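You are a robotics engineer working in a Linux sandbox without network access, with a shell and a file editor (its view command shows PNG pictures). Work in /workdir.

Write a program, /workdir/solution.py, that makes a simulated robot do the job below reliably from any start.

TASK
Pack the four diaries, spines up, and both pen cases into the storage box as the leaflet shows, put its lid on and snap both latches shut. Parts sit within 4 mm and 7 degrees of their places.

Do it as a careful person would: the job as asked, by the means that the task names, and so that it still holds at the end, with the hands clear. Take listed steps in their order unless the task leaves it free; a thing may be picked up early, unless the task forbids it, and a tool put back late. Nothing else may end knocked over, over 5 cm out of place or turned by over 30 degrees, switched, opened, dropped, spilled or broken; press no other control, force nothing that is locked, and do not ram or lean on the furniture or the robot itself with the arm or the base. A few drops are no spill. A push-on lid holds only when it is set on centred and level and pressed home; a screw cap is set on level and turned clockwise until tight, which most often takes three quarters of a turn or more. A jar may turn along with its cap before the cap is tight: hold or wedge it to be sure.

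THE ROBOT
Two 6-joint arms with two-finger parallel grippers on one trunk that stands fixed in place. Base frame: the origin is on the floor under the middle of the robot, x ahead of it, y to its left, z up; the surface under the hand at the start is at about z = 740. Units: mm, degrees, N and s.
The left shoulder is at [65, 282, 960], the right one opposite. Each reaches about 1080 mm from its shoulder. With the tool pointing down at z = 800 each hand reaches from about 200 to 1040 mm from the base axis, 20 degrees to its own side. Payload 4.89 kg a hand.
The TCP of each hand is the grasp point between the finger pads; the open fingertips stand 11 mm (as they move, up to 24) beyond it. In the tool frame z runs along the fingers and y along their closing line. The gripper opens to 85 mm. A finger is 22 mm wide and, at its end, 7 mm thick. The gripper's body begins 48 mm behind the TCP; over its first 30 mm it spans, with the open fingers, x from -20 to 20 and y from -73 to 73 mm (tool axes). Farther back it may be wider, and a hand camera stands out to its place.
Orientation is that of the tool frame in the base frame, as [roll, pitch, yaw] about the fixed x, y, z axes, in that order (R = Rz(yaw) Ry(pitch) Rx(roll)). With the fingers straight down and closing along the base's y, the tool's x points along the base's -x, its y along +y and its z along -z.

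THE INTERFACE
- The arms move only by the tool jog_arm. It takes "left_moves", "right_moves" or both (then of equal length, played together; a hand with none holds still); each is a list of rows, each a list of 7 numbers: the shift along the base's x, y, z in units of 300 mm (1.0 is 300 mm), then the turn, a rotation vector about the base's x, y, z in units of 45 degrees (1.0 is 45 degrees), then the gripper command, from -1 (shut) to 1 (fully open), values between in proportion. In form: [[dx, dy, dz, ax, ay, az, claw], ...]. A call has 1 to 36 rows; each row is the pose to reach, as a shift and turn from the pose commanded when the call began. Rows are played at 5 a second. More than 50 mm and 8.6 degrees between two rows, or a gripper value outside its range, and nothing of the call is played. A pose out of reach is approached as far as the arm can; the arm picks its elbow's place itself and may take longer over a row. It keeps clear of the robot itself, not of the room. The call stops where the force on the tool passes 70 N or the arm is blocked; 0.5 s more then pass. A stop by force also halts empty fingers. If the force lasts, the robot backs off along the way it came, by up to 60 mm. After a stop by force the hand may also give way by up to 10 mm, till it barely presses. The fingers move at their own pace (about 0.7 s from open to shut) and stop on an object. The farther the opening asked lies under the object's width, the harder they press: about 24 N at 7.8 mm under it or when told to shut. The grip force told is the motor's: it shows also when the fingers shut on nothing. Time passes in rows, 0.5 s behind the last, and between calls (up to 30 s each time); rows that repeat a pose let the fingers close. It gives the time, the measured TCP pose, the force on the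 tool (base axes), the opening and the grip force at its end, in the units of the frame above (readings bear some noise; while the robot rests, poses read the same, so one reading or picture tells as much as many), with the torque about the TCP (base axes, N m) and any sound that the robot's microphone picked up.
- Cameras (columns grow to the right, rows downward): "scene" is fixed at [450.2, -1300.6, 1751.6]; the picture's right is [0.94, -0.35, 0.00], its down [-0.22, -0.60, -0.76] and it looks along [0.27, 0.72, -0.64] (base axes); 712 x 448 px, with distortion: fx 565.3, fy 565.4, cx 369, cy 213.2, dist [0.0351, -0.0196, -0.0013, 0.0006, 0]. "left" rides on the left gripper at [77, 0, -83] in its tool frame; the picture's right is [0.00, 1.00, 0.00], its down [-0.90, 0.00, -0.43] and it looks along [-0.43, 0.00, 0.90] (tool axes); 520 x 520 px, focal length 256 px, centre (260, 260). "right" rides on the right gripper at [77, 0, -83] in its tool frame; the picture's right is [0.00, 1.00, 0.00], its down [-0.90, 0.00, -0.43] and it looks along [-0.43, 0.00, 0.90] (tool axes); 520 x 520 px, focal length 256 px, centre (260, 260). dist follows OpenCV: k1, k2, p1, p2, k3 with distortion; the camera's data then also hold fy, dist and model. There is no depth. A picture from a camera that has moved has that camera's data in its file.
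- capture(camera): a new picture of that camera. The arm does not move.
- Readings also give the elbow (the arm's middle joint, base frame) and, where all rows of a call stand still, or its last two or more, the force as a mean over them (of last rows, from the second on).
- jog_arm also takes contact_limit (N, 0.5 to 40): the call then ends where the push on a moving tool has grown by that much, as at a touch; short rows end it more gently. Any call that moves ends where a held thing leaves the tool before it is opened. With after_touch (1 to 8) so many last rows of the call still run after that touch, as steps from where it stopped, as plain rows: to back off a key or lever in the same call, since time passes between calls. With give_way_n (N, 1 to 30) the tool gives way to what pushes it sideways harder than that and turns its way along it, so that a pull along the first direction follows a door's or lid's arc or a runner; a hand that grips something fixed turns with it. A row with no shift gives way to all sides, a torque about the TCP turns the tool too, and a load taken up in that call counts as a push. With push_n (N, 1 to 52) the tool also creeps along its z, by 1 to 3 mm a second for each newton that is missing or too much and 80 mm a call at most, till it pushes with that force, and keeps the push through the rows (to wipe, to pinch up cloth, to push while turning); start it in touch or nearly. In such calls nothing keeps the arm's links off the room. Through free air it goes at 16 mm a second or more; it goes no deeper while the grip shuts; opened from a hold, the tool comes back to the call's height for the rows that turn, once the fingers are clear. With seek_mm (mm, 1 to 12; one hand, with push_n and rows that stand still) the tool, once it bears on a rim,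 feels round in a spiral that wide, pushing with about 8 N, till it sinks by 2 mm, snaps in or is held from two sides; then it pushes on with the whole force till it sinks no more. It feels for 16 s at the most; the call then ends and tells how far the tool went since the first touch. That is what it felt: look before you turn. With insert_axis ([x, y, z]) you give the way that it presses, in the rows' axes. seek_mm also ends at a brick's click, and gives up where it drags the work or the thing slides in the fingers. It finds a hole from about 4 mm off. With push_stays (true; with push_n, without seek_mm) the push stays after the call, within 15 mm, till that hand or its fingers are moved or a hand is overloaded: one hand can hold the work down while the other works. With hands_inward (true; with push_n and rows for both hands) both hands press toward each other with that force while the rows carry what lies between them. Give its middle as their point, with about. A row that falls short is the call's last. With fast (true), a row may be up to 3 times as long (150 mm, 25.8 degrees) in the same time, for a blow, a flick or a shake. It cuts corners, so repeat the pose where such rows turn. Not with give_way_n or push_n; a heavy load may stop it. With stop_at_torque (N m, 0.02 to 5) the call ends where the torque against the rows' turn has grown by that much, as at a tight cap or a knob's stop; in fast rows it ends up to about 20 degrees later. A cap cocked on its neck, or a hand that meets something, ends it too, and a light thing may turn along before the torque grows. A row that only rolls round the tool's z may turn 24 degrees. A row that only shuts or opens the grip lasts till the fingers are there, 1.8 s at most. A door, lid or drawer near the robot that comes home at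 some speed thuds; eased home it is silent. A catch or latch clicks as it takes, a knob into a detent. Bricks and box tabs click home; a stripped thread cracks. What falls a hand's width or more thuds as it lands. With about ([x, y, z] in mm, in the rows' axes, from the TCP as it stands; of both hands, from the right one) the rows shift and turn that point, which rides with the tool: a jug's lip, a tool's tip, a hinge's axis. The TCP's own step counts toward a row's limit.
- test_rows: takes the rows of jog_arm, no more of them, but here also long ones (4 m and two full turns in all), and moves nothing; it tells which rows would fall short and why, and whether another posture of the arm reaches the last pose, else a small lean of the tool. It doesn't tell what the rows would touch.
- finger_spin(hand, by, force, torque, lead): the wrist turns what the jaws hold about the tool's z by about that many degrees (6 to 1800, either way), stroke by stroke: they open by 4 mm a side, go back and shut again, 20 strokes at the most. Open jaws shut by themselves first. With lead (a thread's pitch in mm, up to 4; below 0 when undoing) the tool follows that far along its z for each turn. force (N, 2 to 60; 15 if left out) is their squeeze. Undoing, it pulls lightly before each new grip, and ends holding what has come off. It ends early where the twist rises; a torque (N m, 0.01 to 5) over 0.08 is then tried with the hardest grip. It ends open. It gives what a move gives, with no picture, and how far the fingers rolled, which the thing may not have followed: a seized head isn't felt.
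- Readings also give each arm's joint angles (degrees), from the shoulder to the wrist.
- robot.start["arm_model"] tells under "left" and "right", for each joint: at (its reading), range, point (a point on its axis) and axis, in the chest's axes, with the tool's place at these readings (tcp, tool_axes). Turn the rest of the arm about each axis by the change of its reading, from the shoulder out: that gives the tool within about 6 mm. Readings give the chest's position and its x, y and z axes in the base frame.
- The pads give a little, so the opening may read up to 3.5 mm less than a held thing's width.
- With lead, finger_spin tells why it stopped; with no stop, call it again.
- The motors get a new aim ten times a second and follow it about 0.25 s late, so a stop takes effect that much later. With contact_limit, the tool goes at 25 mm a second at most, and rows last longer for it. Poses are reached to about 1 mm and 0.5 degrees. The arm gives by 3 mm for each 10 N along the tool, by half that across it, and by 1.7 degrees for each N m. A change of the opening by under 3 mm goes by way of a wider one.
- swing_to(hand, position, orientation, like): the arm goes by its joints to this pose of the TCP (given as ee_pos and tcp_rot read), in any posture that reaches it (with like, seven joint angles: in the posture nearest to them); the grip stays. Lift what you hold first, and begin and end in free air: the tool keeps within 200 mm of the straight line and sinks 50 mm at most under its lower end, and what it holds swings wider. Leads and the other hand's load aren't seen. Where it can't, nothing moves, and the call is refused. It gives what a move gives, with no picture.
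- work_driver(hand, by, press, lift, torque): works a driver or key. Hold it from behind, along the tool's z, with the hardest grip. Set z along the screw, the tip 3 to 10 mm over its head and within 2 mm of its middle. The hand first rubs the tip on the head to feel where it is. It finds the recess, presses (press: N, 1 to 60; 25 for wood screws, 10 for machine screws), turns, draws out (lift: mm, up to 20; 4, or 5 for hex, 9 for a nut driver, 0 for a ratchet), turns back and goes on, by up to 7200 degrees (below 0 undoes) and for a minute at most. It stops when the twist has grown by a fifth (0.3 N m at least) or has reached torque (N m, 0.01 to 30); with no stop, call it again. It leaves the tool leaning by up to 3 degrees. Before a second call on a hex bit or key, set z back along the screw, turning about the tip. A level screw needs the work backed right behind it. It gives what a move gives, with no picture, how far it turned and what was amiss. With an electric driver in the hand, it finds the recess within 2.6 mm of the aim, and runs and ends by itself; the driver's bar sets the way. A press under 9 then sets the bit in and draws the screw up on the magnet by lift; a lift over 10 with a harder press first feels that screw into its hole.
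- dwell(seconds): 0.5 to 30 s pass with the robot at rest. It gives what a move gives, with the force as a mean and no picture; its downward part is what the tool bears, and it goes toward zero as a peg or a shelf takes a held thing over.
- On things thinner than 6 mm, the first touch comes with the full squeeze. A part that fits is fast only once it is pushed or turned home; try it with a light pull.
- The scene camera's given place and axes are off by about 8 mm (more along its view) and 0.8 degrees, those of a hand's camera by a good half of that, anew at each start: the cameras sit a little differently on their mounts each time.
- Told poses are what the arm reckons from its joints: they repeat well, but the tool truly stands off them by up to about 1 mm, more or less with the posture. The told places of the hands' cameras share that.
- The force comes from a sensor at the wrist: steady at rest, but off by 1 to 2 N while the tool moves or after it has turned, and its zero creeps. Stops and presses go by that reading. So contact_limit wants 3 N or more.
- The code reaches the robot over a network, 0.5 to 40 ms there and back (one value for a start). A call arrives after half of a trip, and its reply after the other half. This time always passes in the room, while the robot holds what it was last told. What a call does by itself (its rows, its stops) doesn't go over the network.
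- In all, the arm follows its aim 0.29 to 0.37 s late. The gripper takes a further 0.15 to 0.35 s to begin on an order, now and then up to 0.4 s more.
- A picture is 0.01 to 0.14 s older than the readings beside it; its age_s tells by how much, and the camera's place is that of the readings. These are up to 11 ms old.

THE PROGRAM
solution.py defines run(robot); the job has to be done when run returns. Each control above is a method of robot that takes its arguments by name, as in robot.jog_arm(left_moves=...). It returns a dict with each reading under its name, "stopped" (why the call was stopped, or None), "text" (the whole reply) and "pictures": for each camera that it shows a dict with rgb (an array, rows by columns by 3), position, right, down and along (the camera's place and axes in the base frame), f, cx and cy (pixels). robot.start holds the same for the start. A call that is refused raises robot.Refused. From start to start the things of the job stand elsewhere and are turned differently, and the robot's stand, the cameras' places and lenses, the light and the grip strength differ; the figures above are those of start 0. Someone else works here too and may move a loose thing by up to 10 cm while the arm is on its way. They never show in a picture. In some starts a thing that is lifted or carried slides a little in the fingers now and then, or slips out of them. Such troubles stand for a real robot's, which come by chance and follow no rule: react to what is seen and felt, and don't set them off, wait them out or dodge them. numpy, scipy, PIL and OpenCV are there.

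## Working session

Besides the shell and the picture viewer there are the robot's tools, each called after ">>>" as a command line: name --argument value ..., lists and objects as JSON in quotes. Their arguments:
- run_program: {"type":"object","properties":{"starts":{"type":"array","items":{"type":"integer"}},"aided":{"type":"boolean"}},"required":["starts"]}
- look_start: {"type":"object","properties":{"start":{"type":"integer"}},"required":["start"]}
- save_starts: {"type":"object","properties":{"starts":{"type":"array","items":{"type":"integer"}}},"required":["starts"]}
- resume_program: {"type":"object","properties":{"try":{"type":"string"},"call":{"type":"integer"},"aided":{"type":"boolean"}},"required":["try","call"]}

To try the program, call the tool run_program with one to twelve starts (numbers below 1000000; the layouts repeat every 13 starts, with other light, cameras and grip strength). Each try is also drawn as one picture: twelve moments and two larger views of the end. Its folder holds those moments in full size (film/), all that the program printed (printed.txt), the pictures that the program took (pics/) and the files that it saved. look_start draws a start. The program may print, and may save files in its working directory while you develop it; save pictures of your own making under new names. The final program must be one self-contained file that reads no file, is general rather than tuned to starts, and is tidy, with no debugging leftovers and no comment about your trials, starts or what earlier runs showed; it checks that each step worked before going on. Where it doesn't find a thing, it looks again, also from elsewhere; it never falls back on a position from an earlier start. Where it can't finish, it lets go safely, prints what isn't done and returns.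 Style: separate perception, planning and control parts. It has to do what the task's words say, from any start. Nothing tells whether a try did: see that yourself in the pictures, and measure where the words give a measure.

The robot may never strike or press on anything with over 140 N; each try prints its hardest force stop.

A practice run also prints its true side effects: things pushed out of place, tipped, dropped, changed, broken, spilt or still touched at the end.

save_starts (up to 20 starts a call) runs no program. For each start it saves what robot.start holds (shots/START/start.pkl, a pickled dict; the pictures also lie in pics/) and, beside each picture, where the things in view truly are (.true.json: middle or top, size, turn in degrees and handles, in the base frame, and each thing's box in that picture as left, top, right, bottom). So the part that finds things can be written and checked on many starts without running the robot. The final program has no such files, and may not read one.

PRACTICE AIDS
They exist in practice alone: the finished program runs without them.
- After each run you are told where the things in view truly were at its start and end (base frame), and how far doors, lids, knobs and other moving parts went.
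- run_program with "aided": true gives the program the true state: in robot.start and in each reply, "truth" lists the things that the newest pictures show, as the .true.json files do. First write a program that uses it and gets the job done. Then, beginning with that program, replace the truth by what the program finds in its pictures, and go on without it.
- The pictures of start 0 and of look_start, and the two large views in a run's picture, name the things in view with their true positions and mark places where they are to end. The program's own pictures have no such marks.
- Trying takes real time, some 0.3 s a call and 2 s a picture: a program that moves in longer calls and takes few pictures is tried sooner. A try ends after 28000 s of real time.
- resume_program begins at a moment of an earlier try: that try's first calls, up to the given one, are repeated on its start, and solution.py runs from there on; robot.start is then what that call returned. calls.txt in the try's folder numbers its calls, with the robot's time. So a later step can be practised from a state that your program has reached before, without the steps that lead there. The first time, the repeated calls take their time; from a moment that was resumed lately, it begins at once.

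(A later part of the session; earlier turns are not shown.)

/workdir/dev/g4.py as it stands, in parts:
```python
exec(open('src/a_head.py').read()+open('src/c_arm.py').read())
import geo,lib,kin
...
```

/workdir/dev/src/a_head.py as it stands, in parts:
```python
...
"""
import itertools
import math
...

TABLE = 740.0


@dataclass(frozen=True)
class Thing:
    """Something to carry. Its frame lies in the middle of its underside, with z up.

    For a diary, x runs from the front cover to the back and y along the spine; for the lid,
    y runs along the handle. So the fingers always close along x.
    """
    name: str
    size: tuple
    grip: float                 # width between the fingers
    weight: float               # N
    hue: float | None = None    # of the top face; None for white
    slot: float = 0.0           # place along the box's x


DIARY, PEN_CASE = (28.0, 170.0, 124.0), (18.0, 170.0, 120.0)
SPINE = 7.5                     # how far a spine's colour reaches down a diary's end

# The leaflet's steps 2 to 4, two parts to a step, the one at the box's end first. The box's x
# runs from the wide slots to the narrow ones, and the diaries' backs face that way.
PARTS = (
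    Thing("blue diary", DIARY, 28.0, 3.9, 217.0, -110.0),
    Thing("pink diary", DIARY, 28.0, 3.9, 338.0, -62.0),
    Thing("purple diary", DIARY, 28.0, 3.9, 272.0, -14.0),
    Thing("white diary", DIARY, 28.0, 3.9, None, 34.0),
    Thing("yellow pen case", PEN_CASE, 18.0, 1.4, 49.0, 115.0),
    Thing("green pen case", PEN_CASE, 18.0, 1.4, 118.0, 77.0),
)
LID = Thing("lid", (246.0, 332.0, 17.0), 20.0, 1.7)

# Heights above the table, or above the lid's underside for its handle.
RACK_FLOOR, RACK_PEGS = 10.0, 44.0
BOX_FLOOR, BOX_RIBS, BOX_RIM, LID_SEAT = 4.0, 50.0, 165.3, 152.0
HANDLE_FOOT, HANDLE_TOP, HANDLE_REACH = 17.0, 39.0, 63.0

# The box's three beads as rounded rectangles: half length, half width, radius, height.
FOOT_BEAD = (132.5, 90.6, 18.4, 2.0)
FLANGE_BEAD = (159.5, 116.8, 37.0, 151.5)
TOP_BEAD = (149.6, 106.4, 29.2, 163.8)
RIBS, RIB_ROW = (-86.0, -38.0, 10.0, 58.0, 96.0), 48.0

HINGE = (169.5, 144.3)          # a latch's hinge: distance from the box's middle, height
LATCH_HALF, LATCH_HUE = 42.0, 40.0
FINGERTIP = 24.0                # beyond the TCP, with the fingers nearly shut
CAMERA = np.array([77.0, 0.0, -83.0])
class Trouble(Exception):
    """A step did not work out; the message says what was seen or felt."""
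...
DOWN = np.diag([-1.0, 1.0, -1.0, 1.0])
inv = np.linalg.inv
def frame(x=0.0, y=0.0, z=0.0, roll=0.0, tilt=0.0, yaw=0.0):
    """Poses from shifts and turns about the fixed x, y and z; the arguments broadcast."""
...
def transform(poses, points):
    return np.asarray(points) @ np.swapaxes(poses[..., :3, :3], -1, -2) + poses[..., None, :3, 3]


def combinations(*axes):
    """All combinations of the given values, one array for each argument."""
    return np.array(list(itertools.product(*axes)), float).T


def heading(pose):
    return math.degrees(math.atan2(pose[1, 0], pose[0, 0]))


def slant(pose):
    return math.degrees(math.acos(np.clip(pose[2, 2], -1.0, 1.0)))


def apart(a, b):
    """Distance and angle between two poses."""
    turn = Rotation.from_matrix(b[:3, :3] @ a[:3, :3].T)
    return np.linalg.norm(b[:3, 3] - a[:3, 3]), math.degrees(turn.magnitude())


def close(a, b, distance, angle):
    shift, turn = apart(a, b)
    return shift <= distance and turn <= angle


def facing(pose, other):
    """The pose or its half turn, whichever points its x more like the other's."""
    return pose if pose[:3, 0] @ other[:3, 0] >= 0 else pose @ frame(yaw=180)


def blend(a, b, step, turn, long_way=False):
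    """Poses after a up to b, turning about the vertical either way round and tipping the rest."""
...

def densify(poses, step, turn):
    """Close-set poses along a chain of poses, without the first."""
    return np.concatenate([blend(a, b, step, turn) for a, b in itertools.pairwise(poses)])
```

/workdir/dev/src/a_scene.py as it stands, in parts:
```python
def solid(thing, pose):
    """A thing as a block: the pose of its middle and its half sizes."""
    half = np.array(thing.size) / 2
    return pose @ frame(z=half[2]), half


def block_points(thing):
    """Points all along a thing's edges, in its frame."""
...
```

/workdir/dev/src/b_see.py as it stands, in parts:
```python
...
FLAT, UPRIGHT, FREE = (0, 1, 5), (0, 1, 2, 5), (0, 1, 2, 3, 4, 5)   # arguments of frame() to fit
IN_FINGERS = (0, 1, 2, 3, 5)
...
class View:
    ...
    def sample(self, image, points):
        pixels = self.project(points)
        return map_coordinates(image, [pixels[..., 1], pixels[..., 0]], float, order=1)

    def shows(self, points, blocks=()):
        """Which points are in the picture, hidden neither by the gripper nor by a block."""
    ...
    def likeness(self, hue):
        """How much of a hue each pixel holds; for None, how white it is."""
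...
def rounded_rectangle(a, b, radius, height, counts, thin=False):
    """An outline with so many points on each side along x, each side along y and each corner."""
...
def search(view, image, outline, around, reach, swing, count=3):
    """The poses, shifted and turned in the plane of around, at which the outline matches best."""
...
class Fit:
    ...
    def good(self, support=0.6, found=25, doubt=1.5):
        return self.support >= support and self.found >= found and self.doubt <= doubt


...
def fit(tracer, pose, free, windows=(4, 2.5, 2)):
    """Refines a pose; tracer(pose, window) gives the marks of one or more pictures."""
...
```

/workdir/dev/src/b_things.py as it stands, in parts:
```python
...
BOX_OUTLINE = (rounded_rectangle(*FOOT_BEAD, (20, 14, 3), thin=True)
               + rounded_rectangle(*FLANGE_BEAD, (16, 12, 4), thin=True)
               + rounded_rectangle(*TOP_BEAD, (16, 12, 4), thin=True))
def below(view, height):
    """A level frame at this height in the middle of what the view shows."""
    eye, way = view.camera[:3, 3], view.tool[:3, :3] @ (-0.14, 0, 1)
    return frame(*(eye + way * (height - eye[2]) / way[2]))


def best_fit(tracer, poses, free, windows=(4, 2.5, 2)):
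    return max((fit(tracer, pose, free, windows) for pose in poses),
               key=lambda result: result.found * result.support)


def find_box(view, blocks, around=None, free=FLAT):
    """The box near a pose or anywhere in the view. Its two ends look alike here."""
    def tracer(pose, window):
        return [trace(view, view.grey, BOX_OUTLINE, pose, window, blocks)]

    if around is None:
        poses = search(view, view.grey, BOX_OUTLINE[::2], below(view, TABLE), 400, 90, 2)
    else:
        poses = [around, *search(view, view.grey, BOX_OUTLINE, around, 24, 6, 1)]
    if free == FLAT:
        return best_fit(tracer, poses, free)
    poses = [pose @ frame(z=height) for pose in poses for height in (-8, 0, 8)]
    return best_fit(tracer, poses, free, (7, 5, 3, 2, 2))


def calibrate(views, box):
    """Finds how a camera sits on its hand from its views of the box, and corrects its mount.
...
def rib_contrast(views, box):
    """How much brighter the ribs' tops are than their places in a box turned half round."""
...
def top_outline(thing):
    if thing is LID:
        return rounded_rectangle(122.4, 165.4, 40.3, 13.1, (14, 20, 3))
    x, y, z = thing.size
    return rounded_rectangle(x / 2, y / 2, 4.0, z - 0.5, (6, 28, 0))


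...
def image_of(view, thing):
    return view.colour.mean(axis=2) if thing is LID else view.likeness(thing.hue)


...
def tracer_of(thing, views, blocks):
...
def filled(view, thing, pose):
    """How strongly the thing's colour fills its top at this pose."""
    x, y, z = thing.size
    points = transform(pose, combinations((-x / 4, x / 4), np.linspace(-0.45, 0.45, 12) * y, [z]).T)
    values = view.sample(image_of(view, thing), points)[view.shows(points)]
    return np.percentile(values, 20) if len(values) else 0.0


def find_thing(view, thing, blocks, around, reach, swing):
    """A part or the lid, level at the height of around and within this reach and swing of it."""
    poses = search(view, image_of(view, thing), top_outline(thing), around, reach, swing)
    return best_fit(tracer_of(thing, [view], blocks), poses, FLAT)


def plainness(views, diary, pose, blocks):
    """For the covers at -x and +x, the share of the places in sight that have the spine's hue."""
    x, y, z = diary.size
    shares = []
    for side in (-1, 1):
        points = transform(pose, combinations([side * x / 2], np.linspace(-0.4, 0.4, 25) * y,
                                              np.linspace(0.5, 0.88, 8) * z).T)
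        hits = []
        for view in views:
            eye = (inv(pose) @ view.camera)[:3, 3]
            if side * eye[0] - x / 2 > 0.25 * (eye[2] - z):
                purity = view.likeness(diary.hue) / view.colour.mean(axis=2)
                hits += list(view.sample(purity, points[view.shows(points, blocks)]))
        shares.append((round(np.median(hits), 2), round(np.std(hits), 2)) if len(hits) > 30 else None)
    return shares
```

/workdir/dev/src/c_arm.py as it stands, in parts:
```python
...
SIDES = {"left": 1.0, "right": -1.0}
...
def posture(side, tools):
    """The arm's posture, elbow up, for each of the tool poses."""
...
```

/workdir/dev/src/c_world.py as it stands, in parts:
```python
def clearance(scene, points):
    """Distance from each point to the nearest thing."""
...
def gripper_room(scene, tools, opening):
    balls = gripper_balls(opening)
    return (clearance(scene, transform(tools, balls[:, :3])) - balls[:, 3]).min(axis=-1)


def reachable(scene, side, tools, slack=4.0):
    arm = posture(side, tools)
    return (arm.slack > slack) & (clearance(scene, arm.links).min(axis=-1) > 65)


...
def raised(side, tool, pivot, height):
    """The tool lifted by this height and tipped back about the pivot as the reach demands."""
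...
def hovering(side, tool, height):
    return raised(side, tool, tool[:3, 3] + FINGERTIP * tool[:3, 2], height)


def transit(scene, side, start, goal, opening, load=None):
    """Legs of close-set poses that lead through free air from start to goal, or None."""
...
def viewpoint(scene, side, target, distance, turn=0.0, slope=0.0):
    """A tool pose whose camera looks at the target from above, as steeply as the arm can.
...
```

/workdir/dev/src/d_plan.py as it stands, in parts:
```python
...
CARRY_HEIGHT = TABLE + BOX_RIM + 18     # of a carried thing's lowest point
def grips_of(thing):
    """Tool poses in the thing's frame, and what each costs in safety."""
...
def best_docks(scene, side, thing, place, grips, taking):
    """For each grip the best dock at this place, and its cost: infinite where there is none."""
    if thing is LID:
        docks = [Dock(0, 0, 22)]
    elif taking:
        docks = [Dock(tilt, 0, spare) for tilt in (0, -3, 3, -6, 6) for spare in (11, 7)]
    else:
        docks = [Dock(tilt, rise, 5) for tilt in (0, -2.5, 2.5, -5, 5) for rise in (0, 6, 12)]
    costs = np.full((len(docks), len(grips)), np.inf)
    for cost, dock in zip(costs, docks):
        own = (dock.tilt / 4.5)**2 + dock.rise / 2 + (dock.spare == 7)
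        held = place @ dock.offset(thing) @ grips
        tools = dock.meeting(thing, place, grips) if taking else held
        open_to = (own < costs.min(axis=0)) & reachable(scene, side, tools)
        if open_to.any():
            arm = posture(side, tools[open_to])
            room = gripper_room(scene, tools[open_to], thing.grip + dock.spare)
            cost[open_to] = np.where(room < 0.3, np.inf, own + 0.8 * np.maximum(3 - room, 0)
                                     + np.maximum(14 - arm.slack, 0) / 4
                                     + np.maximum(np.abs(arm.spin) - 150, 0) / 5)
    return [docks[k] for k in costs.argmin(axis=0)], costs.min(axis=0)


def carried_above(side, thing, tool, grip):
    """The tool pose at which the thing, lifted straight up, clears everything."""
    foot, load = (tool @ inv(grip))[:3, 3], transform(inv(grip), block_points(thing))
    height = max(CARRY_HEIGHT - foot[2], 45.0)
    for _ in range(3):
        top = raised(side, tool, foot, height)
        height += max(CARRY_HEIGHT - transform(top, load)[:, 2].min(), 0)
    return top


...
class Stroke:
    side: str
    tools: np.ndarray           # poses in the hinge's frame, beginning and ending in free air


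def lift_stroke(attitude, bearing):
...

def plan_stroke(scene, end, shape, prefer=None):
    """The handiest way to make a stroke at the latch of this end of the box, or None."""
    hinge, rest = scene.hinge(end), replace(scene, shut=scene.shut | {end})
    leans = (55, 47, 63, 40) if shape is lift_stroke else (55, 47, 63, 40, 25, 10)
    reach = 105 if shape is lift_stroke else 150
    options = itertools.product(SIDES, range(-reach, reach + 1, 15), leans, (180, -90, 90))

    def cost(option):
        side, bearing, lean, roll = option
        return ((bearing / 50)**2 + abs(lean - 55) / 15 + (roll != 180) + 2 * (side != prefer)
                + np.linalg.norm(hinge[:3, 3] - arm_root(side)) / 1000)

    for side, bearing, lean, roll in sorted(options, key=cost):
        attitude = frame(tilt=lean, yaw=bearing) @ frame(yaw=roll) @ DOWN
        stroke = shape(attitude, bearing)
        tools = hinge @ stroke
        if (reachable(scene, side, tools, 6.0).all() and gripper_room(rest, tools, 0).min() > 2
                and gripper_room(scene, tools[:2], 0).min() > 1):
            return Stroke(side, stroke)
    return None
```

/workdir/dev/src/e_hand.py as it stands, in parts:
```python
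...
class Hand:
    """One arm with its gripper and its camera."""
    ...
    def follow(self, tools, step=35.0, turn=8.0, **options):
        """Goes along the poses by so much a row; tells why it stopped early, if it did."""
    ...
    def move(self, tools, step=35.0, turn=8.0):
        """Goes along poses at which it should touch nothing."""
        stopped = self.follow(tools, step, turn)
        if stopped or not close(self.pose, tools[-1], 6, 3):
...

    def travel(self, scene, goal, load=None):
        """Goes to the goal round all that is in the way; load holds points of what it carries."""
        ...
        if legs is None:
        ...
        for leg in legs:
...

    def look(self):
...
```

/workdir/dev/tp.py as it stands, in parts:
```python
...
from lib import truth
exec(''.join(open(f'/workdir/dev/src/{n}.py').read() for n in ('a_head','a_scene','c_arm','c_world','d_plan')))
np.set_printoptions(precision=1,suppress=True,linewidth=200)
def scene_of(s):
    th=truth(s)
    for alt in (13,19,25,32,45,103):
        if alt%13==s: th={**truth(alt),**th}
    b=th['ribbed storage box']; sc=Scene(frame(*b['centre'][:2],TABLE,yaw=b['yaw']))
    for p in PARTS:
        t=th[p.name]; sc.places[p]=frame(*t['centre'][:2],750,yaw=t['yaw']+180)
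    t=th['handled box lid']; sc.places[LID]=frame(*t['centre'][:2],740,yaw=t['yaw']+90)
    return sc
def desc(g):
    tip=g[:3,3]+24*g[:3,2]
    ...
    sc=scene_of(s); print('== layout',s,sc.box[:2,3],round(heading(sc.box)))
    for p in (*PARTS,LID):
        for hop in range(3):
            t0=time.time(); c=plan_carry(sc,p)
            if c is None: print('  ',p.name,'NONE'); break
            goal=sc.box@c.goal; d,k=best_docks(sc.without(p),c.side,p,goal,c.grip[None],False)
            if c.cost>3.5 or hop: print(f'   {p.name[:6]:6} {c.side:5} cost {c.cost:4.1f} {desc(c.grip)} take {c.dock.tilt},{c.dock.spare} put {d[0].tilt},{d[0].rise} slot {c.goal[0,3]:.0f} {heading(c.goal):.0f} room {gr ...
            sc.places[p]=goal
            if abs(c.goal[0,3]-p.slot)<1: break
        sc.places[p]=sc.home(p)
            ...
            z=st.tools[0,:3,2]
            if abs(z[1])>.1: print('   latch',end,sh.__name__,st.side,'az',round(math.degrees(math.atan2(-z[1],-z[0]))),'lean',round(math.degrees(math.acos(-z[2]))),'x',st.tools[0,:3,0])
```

```bash
cd /workdir/dev; python - <<'EOF'
s=open('src/b_things.py').read()
s=s.replace("rounded_rectangle(x / 2, y / 2, 4.0, z - 0.5, (6, 28, 0))","rounded_rectangle(x / 2 + 0.2, y / 2 + 0.2, 4.0, z, (6, 28, 0))")
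a=s.index('def find_thing'); b=s.index('def plainness')
s=s[:a]+'''def find_thing(view, thing, blocks, around, reach=16, swing=6):
    """The pose of a part or the lid, level at the height of around and near it, or None."""
    poses = search(view, image_of(view, thing), top_outline(thing), around, reach, swing)
    result = best_fit(tracer_of(thing, [view], blocks), [around, *poses], FLAT)
    least = 0.15 if thing.hue is not None else 0.4
    trace_note("thing", thing, result, filled(view, thing, result.pose))
    return result.pose if result.good(0.72, 26) and filled(view, thing, result.pose) > least else None


def find_anywhere(view, thing, scene):
    """A part or the lid wherever it stands in the view: in or on the box, or beside it."""
    blocks = scene.without(thing).blocks()
    for height in (0.0, LID_SEAT) if thing is LID else (RACK_FLOOR, BOX_FLOOR):
        pose = find_thing(view, thing, (), below(view, TABLE + height), 400, 90)
        if pose is not None and scene.in_box(pose) == (height in (LID_SEAT, BOX_FLOOR)):
            return pose
    return None


def find_in_hand(views, thing, tool, grip):
    """How the held thing sits in the fingers now, as a grip, or None. It can only have slid or
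    turned between the pads."""
    tracer, expected = tracer_of(thing, views, ()), tool @ inv(grip)
    free = FREE if thing is LID else IN_FINGERS
    result = fit(tracer, expected, free, (8, 4, 2.5, 2))
    if not result.good(0.85, 15, 3):
        pads = frame(*grip[:3, 3] + 15 * grip[:3, 2])
        y, z, roll = combinations((-12, 0, 12), (0, -10), (-12, 0, 12))
        result = best_fit(tracer, expected @ pads @ frame(0, y, z, roll) @ inv(pads), free,
                          (16, 8, 4, 2.5, 2))
    trace_note("hand", thing, result, inv(expected) @ result.pose)
    if not result.good(0.7, 15, 3):
        return None
    if thing is LID:
        return inv(result.pose) @ tool
    slid = inv(expected) @ result.pose
    roll = math.degrees(math.atan2(slid[2, 1], slid[2, 2]))
    return inv(frame(0, slid[1, 3], slid[2, 3], roll)) @ grip


def latch_cover(view, hinge):
    """How much the latch's colour shows on the lid's border, where its lip lies when it is shut."""
    purity = view.likeness(LATCH_HUE) / view.colour.mean(axis=2)
    lip, lid = (transform(hinge, combinations(inward, range(-30, 31, 5), [27]).T)
                for inward in ((-8, -10), (-30, -34)))
    if not view.shows(lip).all():
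        return None
    return np.median(view.sample(purity, lip)) - np.median(view.sample(purity, lid))


'''+s[b:]
s=s.replace('''    if free == FLAT:
        return best_fit(tracer, poses, free)
''','''    if free == FLAT:
        return trace_note("box", None, best_fit(tracer, poses, free), None)
''')
open('src/b_things.py','w').write(s)

s=open('src/a_scene.py').read()
a=s.index('@dataclass')
s=s[:a]+'''@dataclass(frozen=True)
class Spot:
    """Where a thing can be set down: a thing's home in the box, or the place it was found at."""
    owner: Thing
    in_box: bool
    turn: float = 0.0


@dataclass
class Scene:
    """Where things were last seen. What a hand holds is not among the places."""
    box: np.ndarray | None = None
    places: dict = field(default_factory=dict)
    stands: dict = field(default_factory=dict)      # the rack's slots and the lid's first place
    shut: frozenset = frozenset()                   # the box's ends (1, -1) whose latch is shut

    def without(self, thing):
        return replace(self, places={t: p for t, p in self.places.items() if t != thing})

    def with_box(self, box):
        """The scene with the box, and what is in or on it, at another pose."""
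        shift = box @ inv(self.box)
        return replace(self, box=box, places={thing: shift @ pose if self.in_box(pose) else pose
                                              for thing, pose in self.places.items()})

    def in_box(self, pose):
        return bool((np.abs((inv(self.box) @ pose)[:2, 3]) < TOP_BEAD[:2]).all())

    def home(self, thing):
        return self.box @ frame(x=thing.slot, z=LID_SEAT if thing is LID else BOX_FLOOR)

    def at(self, spot):
        pose = self.home(spot.owner) if spot.in_box else self.stands[spot.owner]
        return pose @ frame(yaw=spot.turn)

    def hinge(self, end):
        """A latch's frame: x outward, y along the hinge."""
        return self.box @ frame(yaw=90 - 90 * end) @ frame(x=HINGE[0], z=HINGE[1])

    def blocks(self):
        """All that is opaque; the box itself is clear."""
        blocks = [solid(thing, pose) for thing, pose in self.places.items()]
        blocks += [(pose @ frame(z=RACK_PEGS / 2 - RACK_FLOOR), np.array([27, 65, RACK_PEGS / 2]))
                   for thing, pose in self.stands.items() if thing is not LID]
        if self.box is not None:
            blocks += [(self.hinge(end) @ frame(x=14, z=-7), np.array([17, LATCH_HALF, 9]))
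                       for end in {1, -1} - self.shut]
        return blocks


'''
open('src/a_scene.py','w').write(s)

s=open('src/d_plan.py').read()
s=s.replace("reachable(scene, side, tools)\n        if open_to","reachable(scene, side, tools, 1.5)\n        if open_to")
s=s.replace('''np.where(room < 0.3, np.inf, own + 0.8 * np.maximum(3 - room, 0)
                                     + np.maximum(14 - arm.slack, 0) / 4''','''np.where(room < -0.3, np.inf, own + np.maximum(3.5 - room, 0)**2 / 4
                                     + np.maximum(14 - arm.slack, 0)**2 / 30''')
a=s.index('@dataclass\nclass Carry'); b=s.index('@dataclass\nclass Stroke')
s=s[:a]+'''def load_points(thing, grip):
    return transform(inv(grip), block_points(thing))


@dataclass
class Carry:
    side: str
    grip: np.ndarray
    dock: Dock                  # where the thing is taken
    goal: Spot
    cost: float


def best_carries(scene, thing, place, goals):
    """For each goal that one hand can take the thing to from this place, the safest way."""
    grips, grip_costs = grips_of(thing)
    takes = {side: best_docks(scene, side, thing, place, grips, True) for side in SIDES}
    for goal in goals:
        options = []
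        for side, (docks, costs) in takes.items():
            usable = np.flatnonzero(np.isfinite(costs))
            if len(usable):
                puts = best_docks(scene, side, thing, scene.at(goal), grips[usable], False)
                options += [(Carry(side, grips[k], docks[k], goal, grip_costs[k] + costs[k] + cost),
                             put) for k, put, cost in zip(usable, *puts) if np.isfinite(cost)]
        for carry, put in sorted(options, key=lambda option: option[0].cost)[:12]:
            ends = [carried_above(carry.side, thing, pose @ dock.offset(thing), carry.grip)
                    for pose, dock in ((place, carry.dock), (scene.at(goal), put))]
            if transit(scene, carry.side, *ends, thing.grip, load_points(thing, carry.grip)):
                yield carry
                break


def spare_spots(scene, thing):
    """The empty places, other than its home, where the thing could wait, either way round."""
    owners = [LID] if thing is LID else [part for part in PARTS if part.grip >= thing.grip]
    spots = [Spot(owner, in_box, turn) for in_box in (True, False) for owner in owners
             for turn in (0, 180) if (owner != thing if in_box else owner in scene.stands)]
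    return [spot for spot in spots
            if all(apart(scene.at(spot), pose)[0] > 20 for pose in scene.places.values())]


def plan_carry(scene, thing):
    """The next carry toward the thing's home: straight there, or to a spot for a new grip."""
    def cheapest(carries):
        return min(carries, key=lambda carry: carry.cost, default=None)

    place, rest = scene.places[thing], scene.without(thing)
    homes = [Spot(thing, True, turn) for turn in ((0,) if thing.size == DIARY else (0, 180))]
    carries = list(best_carries(rest, thing, place, homes))
    if thing is not LID and all(carry.cost > 9 for carry in carries):
        for first in best_carries(rest, thing, place, spare_spots(scene, thing)):
            second = cheapest(best_carries(rest, thing, scene.at(first.goal), homes))
            if second:
                extra = 2 if first.goal.in_box else 3.5
                carries.append(replace(first, cost=first.cost + second.cost + extra))
    return cheapest(carries)


'''+s[b:]
s=s.replace('''def carried_above(side, thing, tool, grip):
    """The tool pose at which the thing, lifted straight up, clears everything."""
    foot, load = (tool @ inv(grip))[:3, 3], transform(inv(grip), block_points(thing))
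    height = max(CARRY_HEIGHT - foot[2], 45.0)
    for _ in range(3):
        top = raised(side, tool, foot, height)
        height += max(CARRY_HEIGHT - transform(top, load)[:, 2].min(), 0)
''','''def carried_above(side, thing, pose, grip):
    """The tool pose at which the thing, lifted straight up from this pose, clears everything."""
    height = max(CARRY_HEIGHT - pose[2, 3], 45.0)
    for _ in range(3):
        top = raised(side, pose @ grip, pose[:3, 3], height)
        height += max(CARRY_HEIGHT - transform(top, load_points(thing, grip))[:, 2].min(), 0)
''')
a=s.index('def plan_stroke')
s=s[:a]+'''@functools.cache
def strokes_of(shape):
    """The stroke for each attitude of the tool that may serve, and what each costs."""
    leans, swing = ((63, 55, 47, 40), 105) if shape is lift_stroke else ((55, 47, 40, 25, 10), 150)
    bearing, lean, roll = combinations(range(-swing, swing + 1, 15), leans, (180, -90, 90))
    attitudes = frame(tilt=lean, yaw=bearing) @ frame(yaw=roll) @ DOWN
    return (np.array([shape(*pair) for pair in zip(attitudes, bearing)]),
            (bearing / 50)**2 + np.abs(lean - 55) / 15 + (roll != 180))


def plan_stroke(scene, end, shape, prefer=None):
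    """The handiest way to make a stroke at the latch of this end of the box, or None."""
    hinge, rest = scene.hinge(end), replace(scene, shut=scene.shut | {end})
    strokes, costs = strokes_of(shape)
    options = []
    for side in SIDES:
        slack = posture(side, hinge @ strokes).slack.min(axis=1)
        total = costs + 2 * (prefer not in (None, side)) + np.exp(1 - slack / 15)
        options += [Stroke(side, strokes[k], total[k]) for k in np.flatnonzero(slack > 4)]
    for stroke in sorted(options, key=lambda option: option.cost):
        tools = hinge @ stroke.tools
        if (gripper_room(rest, tools, 0).min() > 1.5 and gripper_room(scene, tools[:2], 0).min() > 1
                and reachable(scene, stroke.side, tools).all()):
            return stroke
    return None


def awkwardness(scene):
    """How hard the latches and the end slots are to get at where the box stands."""
    packed = replace(scene, places={thing: scene.home(thing) for thing in (*PARTS, LID)})
    strokes = [plan_stroke(packed, end, lift_stroke) for end in (1, -1)]
    if not all(strokes):
        return math.inf
    worst = max(stroke.cost for stroke in strokes)
    for part in PARTS:
        if abs(part.slot) > 100:
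            grips, costs = grips_of(part)
            worst = max(worst, min(
                (costs + best_docks(Scene(scene.box), side, part, scene.home(part), grips,
                                    False)[1]).min() for side in SIDES) - 2)
    return worst


def plan_drag(scene):
    """The side and the tool's poses to drag the box by its rim to where all of it is within reach.

    None if it stands well enough or there is no room.
    """
    present = awkwardness(scene)
    if present < 6:
        return None
    others = Scene(None, {thing: pose for thing, pose in scene.places.items()
                          if not scene.in_box(pose)}, scene.stands)
    latches = combinations((-HINGE[0] - 31, HINGE[0] + 31), range(-42, 43, 14), (128, 144)).T
    hull = np.vstack([BOX_OUTLINE.points + (0, 0, 12), latches])
    least = min(8.0, clearance(others, transform(scene.box, hull)).min() - 1)
    moves = combinations((0, -20, -38, -70, -110), (0, -20, 20, -60, 60), (0, -12, 12, -24, 24)).T
    for x, y, turn in sorted(moves, key=lambda move: np.linalg.norm(move * (1, 1, 1.3))):
        goal = frame(x, y) @ scene.box @ frame(yaw=turn)
        boxes = np.array([scene.box, *blend(scene.box, goal, 5, 2)])
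        if (clearance(others, transform(boxes, hull)).min() < least
                or transform(goal, hull[hull[:, 2] < 20])[:, 0].min() < TABLE_FRONT
                or awkwardness(scene.with_box(goal)) > min(5.5, present - 1)):
            continue
        walls = [frame(yaw=way) @ frame(TOP_BEAD[way % 180 // 90], 0, BOX_RIM - 9, yaw=flip) @ DOWN
                 @ frame(z=-FINGERTIP) for way in range(0, 360, 90) for flip in (-90, 90)]
        for wall in sorted(walls, key=lambda wall: (scene.box @ wall)[0, 3]):
            for side in SIDES:
                if (reachable(scene, side, boxes @ wall, 15).all()
                        and np.ptp(posture(side, boxes @ wall).spin) < 90):
                    return side, boxes @ wall
    return None


'''
s=s.replace("ending in free air\n","ending in free air\n    cost: float\n")
open('src/d_plan.py','w').write(s)
s=open('src/a_head.py').read()
s=s.replace("import itertools","import functools\nimport itertools").replace("TABLE = 740.0\n","TABLE = 740.0\nTABLE_FRONT = 640.0             # the box's foot is never dragged nearer than this\n")
open('src/a_head.py','w').write(s)
EOF
cat > src/f_job.py <<'EOF'
# ======================================================================================
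# Control: looking
# ======================================================================================

LOOKOUTS = [np.array([x, y, TABLE]) for x in (830, 950, 720) for y in (-200, 100, -620, 300, -800)]
HOVER = 85.0


def other_side(side):
    return next(other for other in SIDES if other != side)


class Workplace:
    """Both hands, and what is known about the table: moves the cameras to keep that up to date."""

    def __init__(self, robot):
        self.hands = {side: Hand(robot, side) for side in SIDES}
        self.scene = Scene()

    def park(self, side):
        hand, place = self.hands[side], frame(420, 310 * SIDES[side], 1090) @ DOWN
        if not close(hand.pose, place, 10, 5):
            hand.travel(self.scene, place)

    def alone(self, side):
        """This hand, with the other one out of its way."""
        self.park(other_side(side))
        return self.hands[side]

    def view_of(self, hand, target, distance, turn=0.0, slope=0.0):
        tool = viewpoint(self.scene, hand.side, target, distance, turn, slope)
        if tool is None:
            raise Trouble(f"the {hand.side} camera can't be brought over {np.round(target[:2])}")
        hand.travel(self.scene, tool)
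        if hand.opening < 85:
            hand.grip(85)
        return hand.look()

    def overviews(self, near):
        """Views from above: first of the given places, then of the whole table."""
        for target in itertools.chain(near, LOOKOUTS):
            hand = self.alone("left" if target[1] > -30 else "right")
            yield self.view_of(hand, np.append(target[:2], TABLE), 520)

    def calibrate_cameras(self):
        """Finds the box, how each camera sits on its hand, and which end of the box is which."""
        for first in self.overviews([]):
            rough = find_box(first, (), None, FREE)
            if rough.good(0.7, 100):
                break
        else:
            raise Trouble("the box is nowhere to be seen")
        self.scene.box = frame(*rough.pose[:2, 3], TABLE, yaw=heading(rough.pose))
        for side in ("right", "left"):
            hand, middle = self.alone(side), self.scene.box[:3, 3] + (0, 0, 80)
            views = [first] if first.mount is hand.mount else [
                self.view_of(hand, middle + (0, 150 * SIDES[side], 0), 440)]
            views += [self.view_of(hand, middle, *way)
                      for way in ((330, -115, 0), (300, 0, 25), (290, 115, 0))]
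            box, misses = calibrate(views, self.scene.box)
            if max(misses) > 0.8:
                raise Trouble(f"the {side} camera's views of the box do not agree")
            self.scene.box = box if rib_contrast(views, box) > 0 else box @ frame(yaw=180)

    def see_box(self, view, held=()):
        """Takes the box's pose from this view; tells whether it is about where it was."""
        result = find_box(view, [*self.scene.blocks(), *held], self.scene.box)
        if result.good(0.5, 20):
            self.scene = self.scene.with_box(result.pose)
        return result.good(0.5, 20)

    def see(self, view, thing):
        """Takes a thing's pose from this view; tells whether it is about where it was."""
        pose = find_thing(view, thing, self.scene.without(thing).blocks(), self.scene.places[thing])
        if pose is not None:
            self.note(thing, pose)
        return pose is not None

    def note(self, thing, pose):
        """Records a pose. A part that is still in its slot of the rack tells where the rack is."""
        scene = self.scene
        before = scene.places.get(thing)
        pose = facing(pose, np.eye(4) if before is None else before)
        if thing not in scene.stands and not scene.in_box(pose):
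            scene.stands[thing] = pose
        elif scene.stands.get(thing) is before is not None:
            if thing is not LID and not close(before, pose, 8, 4):
                for part in set(PARTS) & set(scene.stands):
                    stand = pose @ inv(before) @ scene.stands[part]
                    if scene.places.get(part) is scene.stands[part]:
                        scene.places[part] = stand
                    scene.stands[part] = stand
            scene.stands[thing] = pose
        scene.places[thing] = pose

    def seek_box(self, views, held=()):
        for view in views:
            if self.see_box(view, held):
                return view
            rough = find_box(view, held)
            remembered = self.scene
            self.scene = self.scene.with_box(facing(rough.pose, self.scene.box))
            if rough.found >= 60 and self.see_box(view, held):
                return view
            self.scene = remembered
        raise Trouble("the box is nowhere to be seen")

    def seek(self, things):
        """Looks for these things where they were last seen, then all over the table."""
        missing = list(things)
        near = (self.scene.places[thing][:3, 3] for thing in things
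                if thing in missing and thing in self.scene.places)
        for view in self.overviews(near):
            for thing in list(missing):
                if not (thing in self.scene.places and self.see(view, thing)):
                    pose = find_anywhere(view, thing, self.scene)
                    if pose is None:
                        continue
                    self.note(thing, pose)
                missing.remove(thing)
            if not missing:
                return
        raise Trouble(f"not seen standing anywhere: {', '.join(thing.name for thing in missing)}")

    def survey(self):
        self.seek_box(self.overviews([self.scene.box[:3, 3]]))
        self.seek((*PARTS, LID))


# ======================================================================================
# Control: carrying
# ======================================================================================

class Mover:
    """Takes one thing up and sets it down again."""

    def __init__(self, work, thing):
        self.work, self.thing = work, thing
        self.hand = self.grip = None

    def run(self):
        carry = self.approach()
        self.take(carry)
        self.put(carry.goal)

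    def approach(self):
        """Hovers over the thing, as often as it turns out to stand elsewhere."""
        work, thing = self.work, self.thing
        for _ in range(5):
            carry, place = plan_carry(work.scene, thing), work.scene.places[thing]
            if carry is None:
                raise Trouble(f"no hand can carry the {thing.name} from where it is")
            self.hand, self.grip = work.alone(carry.side), carry.grip
            self.hand.travel(work.scene, self.over(carry.dock.meeting(thing, place, carry.grip)))
            if not work.see(self.hand.look(), thing):
                work.survey()
            elif close(place, work.scene.places[thing], 3, 1.5):
                return carry
        raise Trouble(f"the {thing.name} is not where it was seen before")

    def over(self, tool):
        return hovering(self.hand.side, tool, 160 if self.thing is LID else HOVER)

    def holding(self):
        return -4.5 < self.hand.width - self.thing.grip < 2

    def take(self, carry):
        work, thing, hand = self.work, self.thing, self.hand
        place = work.scene.places[thing]
        meeting, held = carry.dock.meeting(thing, place, self.grip), place @ carry.dock.offset(thing)
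        hand.grip(thing.grip + carry.dock.spare)
        if hand.follow([self.over(meeting), meeting], 5, 2, contact_limit=6):
            hand.move([self.over(meeting)], 10)
            raise Trouble(f"the fingers met something on their way down to the {thing.name}")
        if carry.dock.tilt:
            hand.grip(thing.grip + 3)
            hand.move([held @ self.grip], 3)
        hand.grip(0)
        if not self.holding():
            width = hand.width
            self.release(place, carry.dock)
            raise Trouble(f"the fingers shut to {width:.0f} mm, not on the {thing.name}")
        top = carried_above(hand.side, thing, held, self.grip)
        if hand.follow([part_way(hand.pose, top, 40)], 5, 2, contact_limit=15):
            hand.move([held @ self.grip], 5)
            self.release(place, carry.dock)
            raise Trouble(f"the {thing.name} caught on something")
        work.scene = work.scene.without(thing)
        hand.move([top], 15, 4)

    def release(self, place, dock):
        self.work.scene.places[self.thing] = place
        self.hand.grip(self.thing.grip + dock.spare)
        self.hand.move([self.over(self.hand.pose)], 8, 3)

    def inspect(self):
        """Measures how the thing sits in the fingers and where the box is."""
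        work, thing, hand = self.work, self.thing, self.hand
        if not self.holding():
            raise Trouble(f"the {thing.name} has left the fingers")
        views = [hand.look()]
        if thing is LID:
            views.append(next(self.side_views()))
        grip = find_in_hand(views, thing, hand.pose, self.grip)
        if grip is not None:
            self.grip = grip
        held = [solid(thing, hand.pose @ inv(self.grip))]
        work.seek_box(itertools.chain(views[-1:], self.side_views()), held)

    def side_views(self):
        """Views of the box by the other hand, which keeps its distance."""
        work = self.work
        for slope in (55, 45):
            yield work.view_of(work.hands[other_side(self.hand.side)],
                               work.scene.box[:3, 3] + (0, 0, 100), 500, 0, slope)

    def docking(self, spot):
        """The dock for setting the thing down at this spot as it sits in the fingers, or None."""
        scene = self.work.scene
        docks, costs = best_docks(scene, self.hand.side, self.thing, scene.at(spot),
                                  self.grip[None], False)
        return docks[0] if np.isfinite(costs[0]) else None

    def put(self, goal):
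        """Sets the thing down at the goal or, failing that, wherever it can wait."""
        for spot in (goal, *spare_spots(self.work.scene, self.thing)):
            for aside in (0, 0, 2.5, -2.5):
                if self.docking(spot) and self.lower(spot, aside):
                    return
        raise Trouble(f"the {self.thing.name} can't be set down")

    def lower(self, spot, aside):
        """One try, with a fresh look at each stage; it ends let go, or lifted clear again."""
        work, thing, hand = self.work, self.thing, self.hand

        def ends(dock):
            seat = work.scene.at(spot) @ frame(x=aside) @ dock.offset(thing)
            return seat @ self.grip, carried_above(hand.side, thing, seat, self.grip)

        dock = self.docking(spot)
        seat, top = ends(dock)
        hand.travel(work.scene, top, load_points(thing, self.grip))
        for height in (20 if thing is LID else 58, -1):
            self.inspect()
            if not self.docking(spot) or not close(seat, ends(dock)[0], 8, 3):
                break
            dock = self.docking(spot)
            seat, top = ends(dock)
            level = part_way(seat, top, hand.pose[2, 3] - seat[2, 3])
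            stopped = hand.follow([level, part_way(seat, top, max(height, 5))], 5, 1.5,
                                  contact_limit=6)
            if height < 0 and not stopped:
                hand.follow([part_way(seat, top, height)], 1.2, 1, contact_limit=5)
            if stopped or height < 0:
                self.inspect()
                offset = inv(ends(dock)[0] @ inv(self.grip)) @ hand.pose @ inv(self.grip)
                trace_note("seat", thing, offset, (stopped, dock))
                if abs(offset[2, 3]) < 5 and slant(offset) < 4:
                    self.release(work.scene.at(spot), dock)
                    return True
                break
        hand.move([carried_above(hand.side, thing, hand.pose @ inv(self.grip), self.grip)], 10, 3)
        return False


# ======================================================================================
# Control: the job
# ======================================================================================

class Job:
    def __init__(self, robot):
        self.work = Workplace(robot)

    def is_home(self, thing, within):
        scene = self.work.scene
        pose, home = scene.places[thing], scene.home(thing)
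        offset = inv(home) @ (pose if thing.size == DIARY else facing(pose, home))
        trace_note("home", thing, offset, None)
        return np.linalg.norm(offset[:3, 3]) <= within and abs(heading(offset)) < 3

    def prepare(self):
        self.work.calibrate_cameras()
        self.work.seek((*PARTS, LID))

    def bring_box_near(self):
        """Drags the box a little where a latch or a slot is out of reach."""
        work = self.work
        for _ in range(3):
            drag, box = plan_drag(work.scene), work.scene.box
            if drag is None:
                return
            side, tools = drag
            hand = work.alone(side)
            hand.travel(work.scene, hovering(side, tools[0], 120))
            work.seek_box(itertools.chain([hand.look()], work.overviews([box[:3, 3]])))
            if not close(box, work.scene.box, 3, 1):
                continue
            hand.grip(22)
            hand.travel(work.scene, hovering(side, tools[0], 30))
            if not hand.follow(tools[:1], 4, 2, contact_limit=6):
                hand.grip(0)
                hand.follow(tools[1:], 3, 1.5, contact_limit=25)
                hand.grip(22)
            hand.move([hovering(side, hand.pose, 60)], 10)
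            work.seek_box(work.overviews([box[:3, 3]]))

    def place(self, thing):
        work = self.work
        for attempt in range(6):
            if self.is_home(thing, 2.8 if attempt < 4 else 3.6):
                return
            mover = Mover(work, thing)
            mover.run()
            view = mover.hand.look()
            if not (work.see_box(next(mover.side_views()) if thing is LID else view)
                    and work.see(view, thing)):
                work.survey()
        raise Trouble(f"the {thing.name} does not stay in its place")

    def check_latches(self):
        work = self.work
        view = next(work.overviews([work.scene.box[:3, 3]]))
        lid = work.scene.places[LID]
        work.see(view, LID)
        covers = {end: latch_cover(view, work.scene.places[LID] @ inv(lid) @ work.scene.hinge(end))
                  for end in (1, -1)}
        print("covers", covers)

    def latch(self, end):
        work, side = self.work, None
        for shape in (lift_stroke, press_stroke):
            stroke = plan_stroke(work.scene, end, shape, side)
            if stroke is None:
                raise Trouble("a latch is out of reach")
            side = stroke.side
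            hand = work.alone(side)
            hand.grip(0)
            hand.travel(work.scene, work.scene.hinge(end) @ stroke.tools[0])
            work.see_box(hand.look())
            tools = work.scene.hinge(end) @ stroke.tools
            hand.clicked = False
            stopped = hand.follow(tools[:2], 5, 2, contact_limit=6)
            stopped = stopped or hand.follow(tools[2:-1], 2, 2, contact_limit=9)
            hand.move(tools[-1:], 8)
            trace_note("stroke", None, (end, side, stroke.cost), (stopped, hand.clicked))
        if hand.clicked:
            work.scene.shut |= {end}


def run(robot):
    job = Job(robot)
    job.prepare()
    job.bring_box_near()
    for thing in (*PARTS, LID):
        job.place(thing)
    job.check_latches()
    for end in (1, -1):
        job.latch(end)
    job.check_latches()
    for side in SIDES:
        job.work.park(side)
EOF
python - <<'EOF'
s=open('/workdir/dev/src/a_head.py').read()
a=s.index('def densify')
s=s[:a]+'''def part_way(low, high, height):
    """The pose at this height above low on the straight way to high."""
    share = height / (high[2, 3] - low[2, 3])
    turn = Rotation.from_matrix(high[:3, :3] @ low[:3, :3].T).as_rotvec()
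    pose = frame(*(low[:3, 3] + share * (high[:3, 3] - low[:3, 3])))
    pose[:3, :3] = Rotation.from_rotvec(share * turn).as_matrix() @ low[:3, :3]
    return pose


'''
open('/workdir/dev/src/a_head.py','w').write(s)
EOF
cat > dbg.py <<'EOF'


# ---------------- debug layer ----------------
import pickle, time, traceback, sys
np.set_printoptions(precision=1, suppress=True, linewidth=200)
DBG = dict(truth={}, log=[], n=0, t=0, out=open('dbg.txt', 'w'))
def six(T): return np.r_[T[:3,3],Rotation.from_matrix(T[:3,:3]).as_euler('xyz',degrees=True)]
def dprint(*a): print(f"[{DBG['n']} {DBG['t']:.0f}s]", *a, file=DBG['out'], flush=True)
def tru(thing):
    t=DBG['truth'].get('ribbed storage box' if thing is None else 'handled box lid' if thing is LID else thing.name)
    return t
def vs(thing,pose):
    t=tru(thing)
    if not t or t['n']<DBG['n']-1: return ''
    c=transform(inv(pose),[t['centre']])[0]-(0,0,82.5 if thing is None else 19.7 if thing is LID else thing.size[2]/2)
    return f"true-est {c} yaw {(t['yaw']+(90 if thing is LID else 0)-heading(pose)+90)%180-90:.1f} tilt {t['tilt']}/{slant(pose):.1f}"
def trace_note(kind, thing, r, extra):
    name = thing.name[:6] if thing else ''
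    if isinstance(r, Fit):
        e = six(extra) if kind=='hand' else '' if extra is None else f'{extra:.2f}'
        dprint('   ', kind, name, f"sup {r.support:.2f} n {r.found} d {r.doubt:.1f}", e, vs(thing, r.pose) or six(r.pose)[[0,1,2,5]])
    elif isinstance(r, np.ndarray): dprint(' ', kind, name, six(r), extra or '')
    else: dprint(' ', kind, name, r, extra)
    return r
class Spy:
    def __init__(s, robot): s.r=robot; s.Refused=robot.Refused; s.start=robot.start; s.note(robot.start)
    def note(s, r):
        for t in r.get('truth') or []: DBG['truth'][t['name']]=dict(t,n=DBG['n'])
        DBG['t']=r.get('t',DBG['t'])
    def __getattr__(s, name):
        def call(**k):
            r=getattr(s.r,name)(**k); DBG['n']+=1; s.note(r)
            if r.get('stopped') or r.get('heard'):
                side='left' if 'left_moves' in k else 'right'
                dprint('STOP' if r.get('stopped') else 'HEARD', side, r.get('stopped'), r.get('heard'), r.get(side+'_ee_pos'), r.get(side+'_ft_force'), r.get(side+'_width'))
            return r
        return call
_View=View
class View(_View):
    def __init__(s, picture, mount, tool, opening):
        super().__init__(picture, mount, tool, opening)
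        DBG['log'].append(dict(n=DBG['n'],picture={k:v for k,v in picture.items()},mount=mount,tool=tool,width=opening,truth=dict(DBG['truth']),
            scene=dump_scene(DBG['work'].scene)))
def dump_scene(sc): return dict(box=sc.box,places={t.name:p for t,p in sc.places.items()},stands={t.name:p for t,p in sc.stands.items()},shut=sc.shut)
_Workplace=Workplace
class Workplace(_Workplace):
    def __init__(s, robot): super().__init__(robot); DBG['work']=s
_plan_carry=plan_carry
def plan_carry(scene, thing):
    t0=time.time(); c=_plan_carry(scene, thing)
    if c:
        g=c.grip; tip=g[:3,3]+24*g[:3,2]
        dprint(f"PLAN {thing.name} {c.side} cost {c.cost:.1f} lean {math.degrees(math.atan2(g[1,2],-g[2,2])):.0f} tip {tip} cam {transform(g,[CAMERA])[0]} {c.dock.tilt},{c.dock.spare} -> {c.goal.owner.name} {c.goal.in_box} {c.goal.turn} ({time.time()-t0:.1f}s)")
    return c
_run=run
def run(robot):
    try: globals().get('EXPERIMENT',_run)(Spy(robot))
    except Exception: dprint(traceback.format_exc()); print(traceback.format_exc()[-600:])
    finally: pickle.dump(DBG['log'],open('log.pkl','wb'))
EOF
python - <<'EOF'
s=open('/workdir/dev/tp.py').read()
s=s.replace("('a_head','a_scene','c_arm','c_world','d_plan')","('a_head','a_grip','a_scene','b_see','b_things','c_arm','c_world','d_plan')")
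s=s.replace("    return sc\n","    sc.stands=dict(sc.places)\n    return sc\n")
s=s.replace("goal=sc.box@c.goal","goal=sc.at(c.goal)").replace("slot {c.goal[0,3]:.0f} {heading(c.goal):.0f}","-> {c.goal.owner.name[:5]} {c.goal.in_box} {c.goal.turn}").replace("abs(c.goal[0,3]-p.slot)<1","c.goal.owner==p and c.goal.in_box").replace("c.cost>3.5","c.cost>5.5")
s=s.replace("    for p in (*PARTS,LID):\n","""    t0=time.time(); aw=awkwardness(sc); d=plan_drag(sc)
    if d: sc=sc.with_box(d[1][-1]@inv(d[1][0])@sc.box); print('   drag',d[0],sc.box[:2,3],round(heading(sc.box)),aw,awkwardness(sc),time.time()-t0)
    for p in (*PARTS,LID):\n""").replace("abs(z[1])>.1","abs(z[1])>.3")
open('/workdir/dev/tp.py','w').write(s)
EOF
python tp.py 0 1 2 3 4 5 6 7 8 9 10 11 12
```

```text
== layout 0 [856. -67.] -8
   drag left [836. -67.] -20 inf 5.17888087563967 3.21528697013855
   white  right cost  0.1 lean    7 tl   0 off    0 z   98 cam  1 camz  214 take 0,11 put 0,0 -> white True 0 room 4.0 t 0.5
   green  right cost  7.0 lean   37 tl   0 off  -40 z  104 cam  1 camz  236 take -6,11 put 0,0 -> green True 0 room 3.0 t 0.5
   latch 1 lift_stroke right az -90 lean 47 x [1. 0. 0.]
   latch 1 press_stroke right az -105 lean 47 x [-0.2 -0.7 -0.7]
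== layout 1 [ 835. -160.] 85
   blue d right cost  5.9 lean   14 tl   0 off  -10 z  108 cam  1 camz  230 take -6,11 put 5,0 -> blue  True 0 room 2.1 t 0.5
== layout 2 [ 773. -190.] -90
== layout 3 [ 811. -331.] 88
   pink d right cost  7.0 lean   29 tl   0 off    0 z  103 cam  1 camz  234 take -6,11 put 0,0 -> pink  True 0 room 2.4 t 0.3
== layout 4 [ 791. -246.] -95
   pink d right cost  0.0 lean    0 tl   0 off    0 z   98 cam -1 camz  205 take 0,11 put 0,0 -> pink  True 0 room 4.0 t 0.6
   white  right cost  6.3 lean   21 tl   0 off  -20 z   98 cam -1 camz  170 take -6,11 put 0,0 -> white True 0 room 4.0 t 0.3
== layout 5 [ 803. -203.] -103
== layout 6 [ 826. -146.] 100
   blue d right cost  7.1 lean   14 tl   0 off  -20 z  108 cam  1 camz  230 take -6,11 put 5,0 -> blue  True 0 room 2.1 t 0.4
   pink d left  cost  7.9 lean  -21 tl   0 off   20 z   98 cam  1 camz  170 take -6,11 put 5,0 -> pink  True 0 room 11.9 t 0.2
== layout 7 [ 887. -154.] 102
   pink d right cost  0.0 lean    0 tl   0 off    0 z   98 cam  1 camz  205 take 0,11 put 0,0 -> pink  True 0 room 4.0 t 0.3
== layout 8 [ 834. -187.] 168
   drag left [ 834. -187.] 156 inf 4.864345370186631 1.2964873313903809
   blue d right cost  5.8 lean   21 tl   0 off    0 z   98 cam  1 camz  225 take 0,11 put 0,0 -> pink  True 180 room 15.1 t 5.6
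   blue d right cost  2.9 lean    0 tl   0 off    0 z  108 cam  1 camz  215 take 0,11 put 5,0 -> blue  True 0 room 3.1 t 0.6
   pink d right cost  0.0 lean    0 tl   0 off    0 z   98 cam  1 camz  205 take 0,11 put 0,0 -> pink  True 0 room 4.0 t 0.5
   latch -1 lift_stroke right az -90 lean 47 x [1. 0. 0.]
   latch -1 press_stroke right az -90 lean 55 x [-0.  -0.6 -0.8]
== layout 9 [ 838. -192.] -68
   pink d right cost  0.0 lean    0 tl   0 off    0 z   98 cam -1 camz  205 take 0,11 put 0,0 -> pink  True 0 room 4.0 t 0.8
   white  right cost  0.0 lean    0 tl   0 off    0 z   98 cam -1 camz  205 take 0,11 put 0,0 -> white True 0 room 4.0 t 1.1
   latch 1 lift_stroke right az -30 lean 55 x [ 0.5 -0.3 -0.8]
   latch 1 press_stroke right az -30 lean 47 x [ 0.6 -0.3 -0.7]
== layout 10 [ 796. -246.] 93
== layout 11 [ 836. -167.] -81
== layout 12 [ 852. -243.] -168
   drag right [ 852. -223.] -144 inf 4.097670877064401 3.4308884143829346
   pink d right cost  0.0 lean    0 tl   0 off    0 z   98 cam  1 camz  205 take 0,11 put 0,0 -> pink  True 0 room 4.0 t 0.5
   latch -1 lift_stroke left az 75 lean 55 x [ 0.1  0.6 -0.8]
   latch -1 press_stroke right az 120 lean 47 x [-0.9 -0.5  0. ]
```

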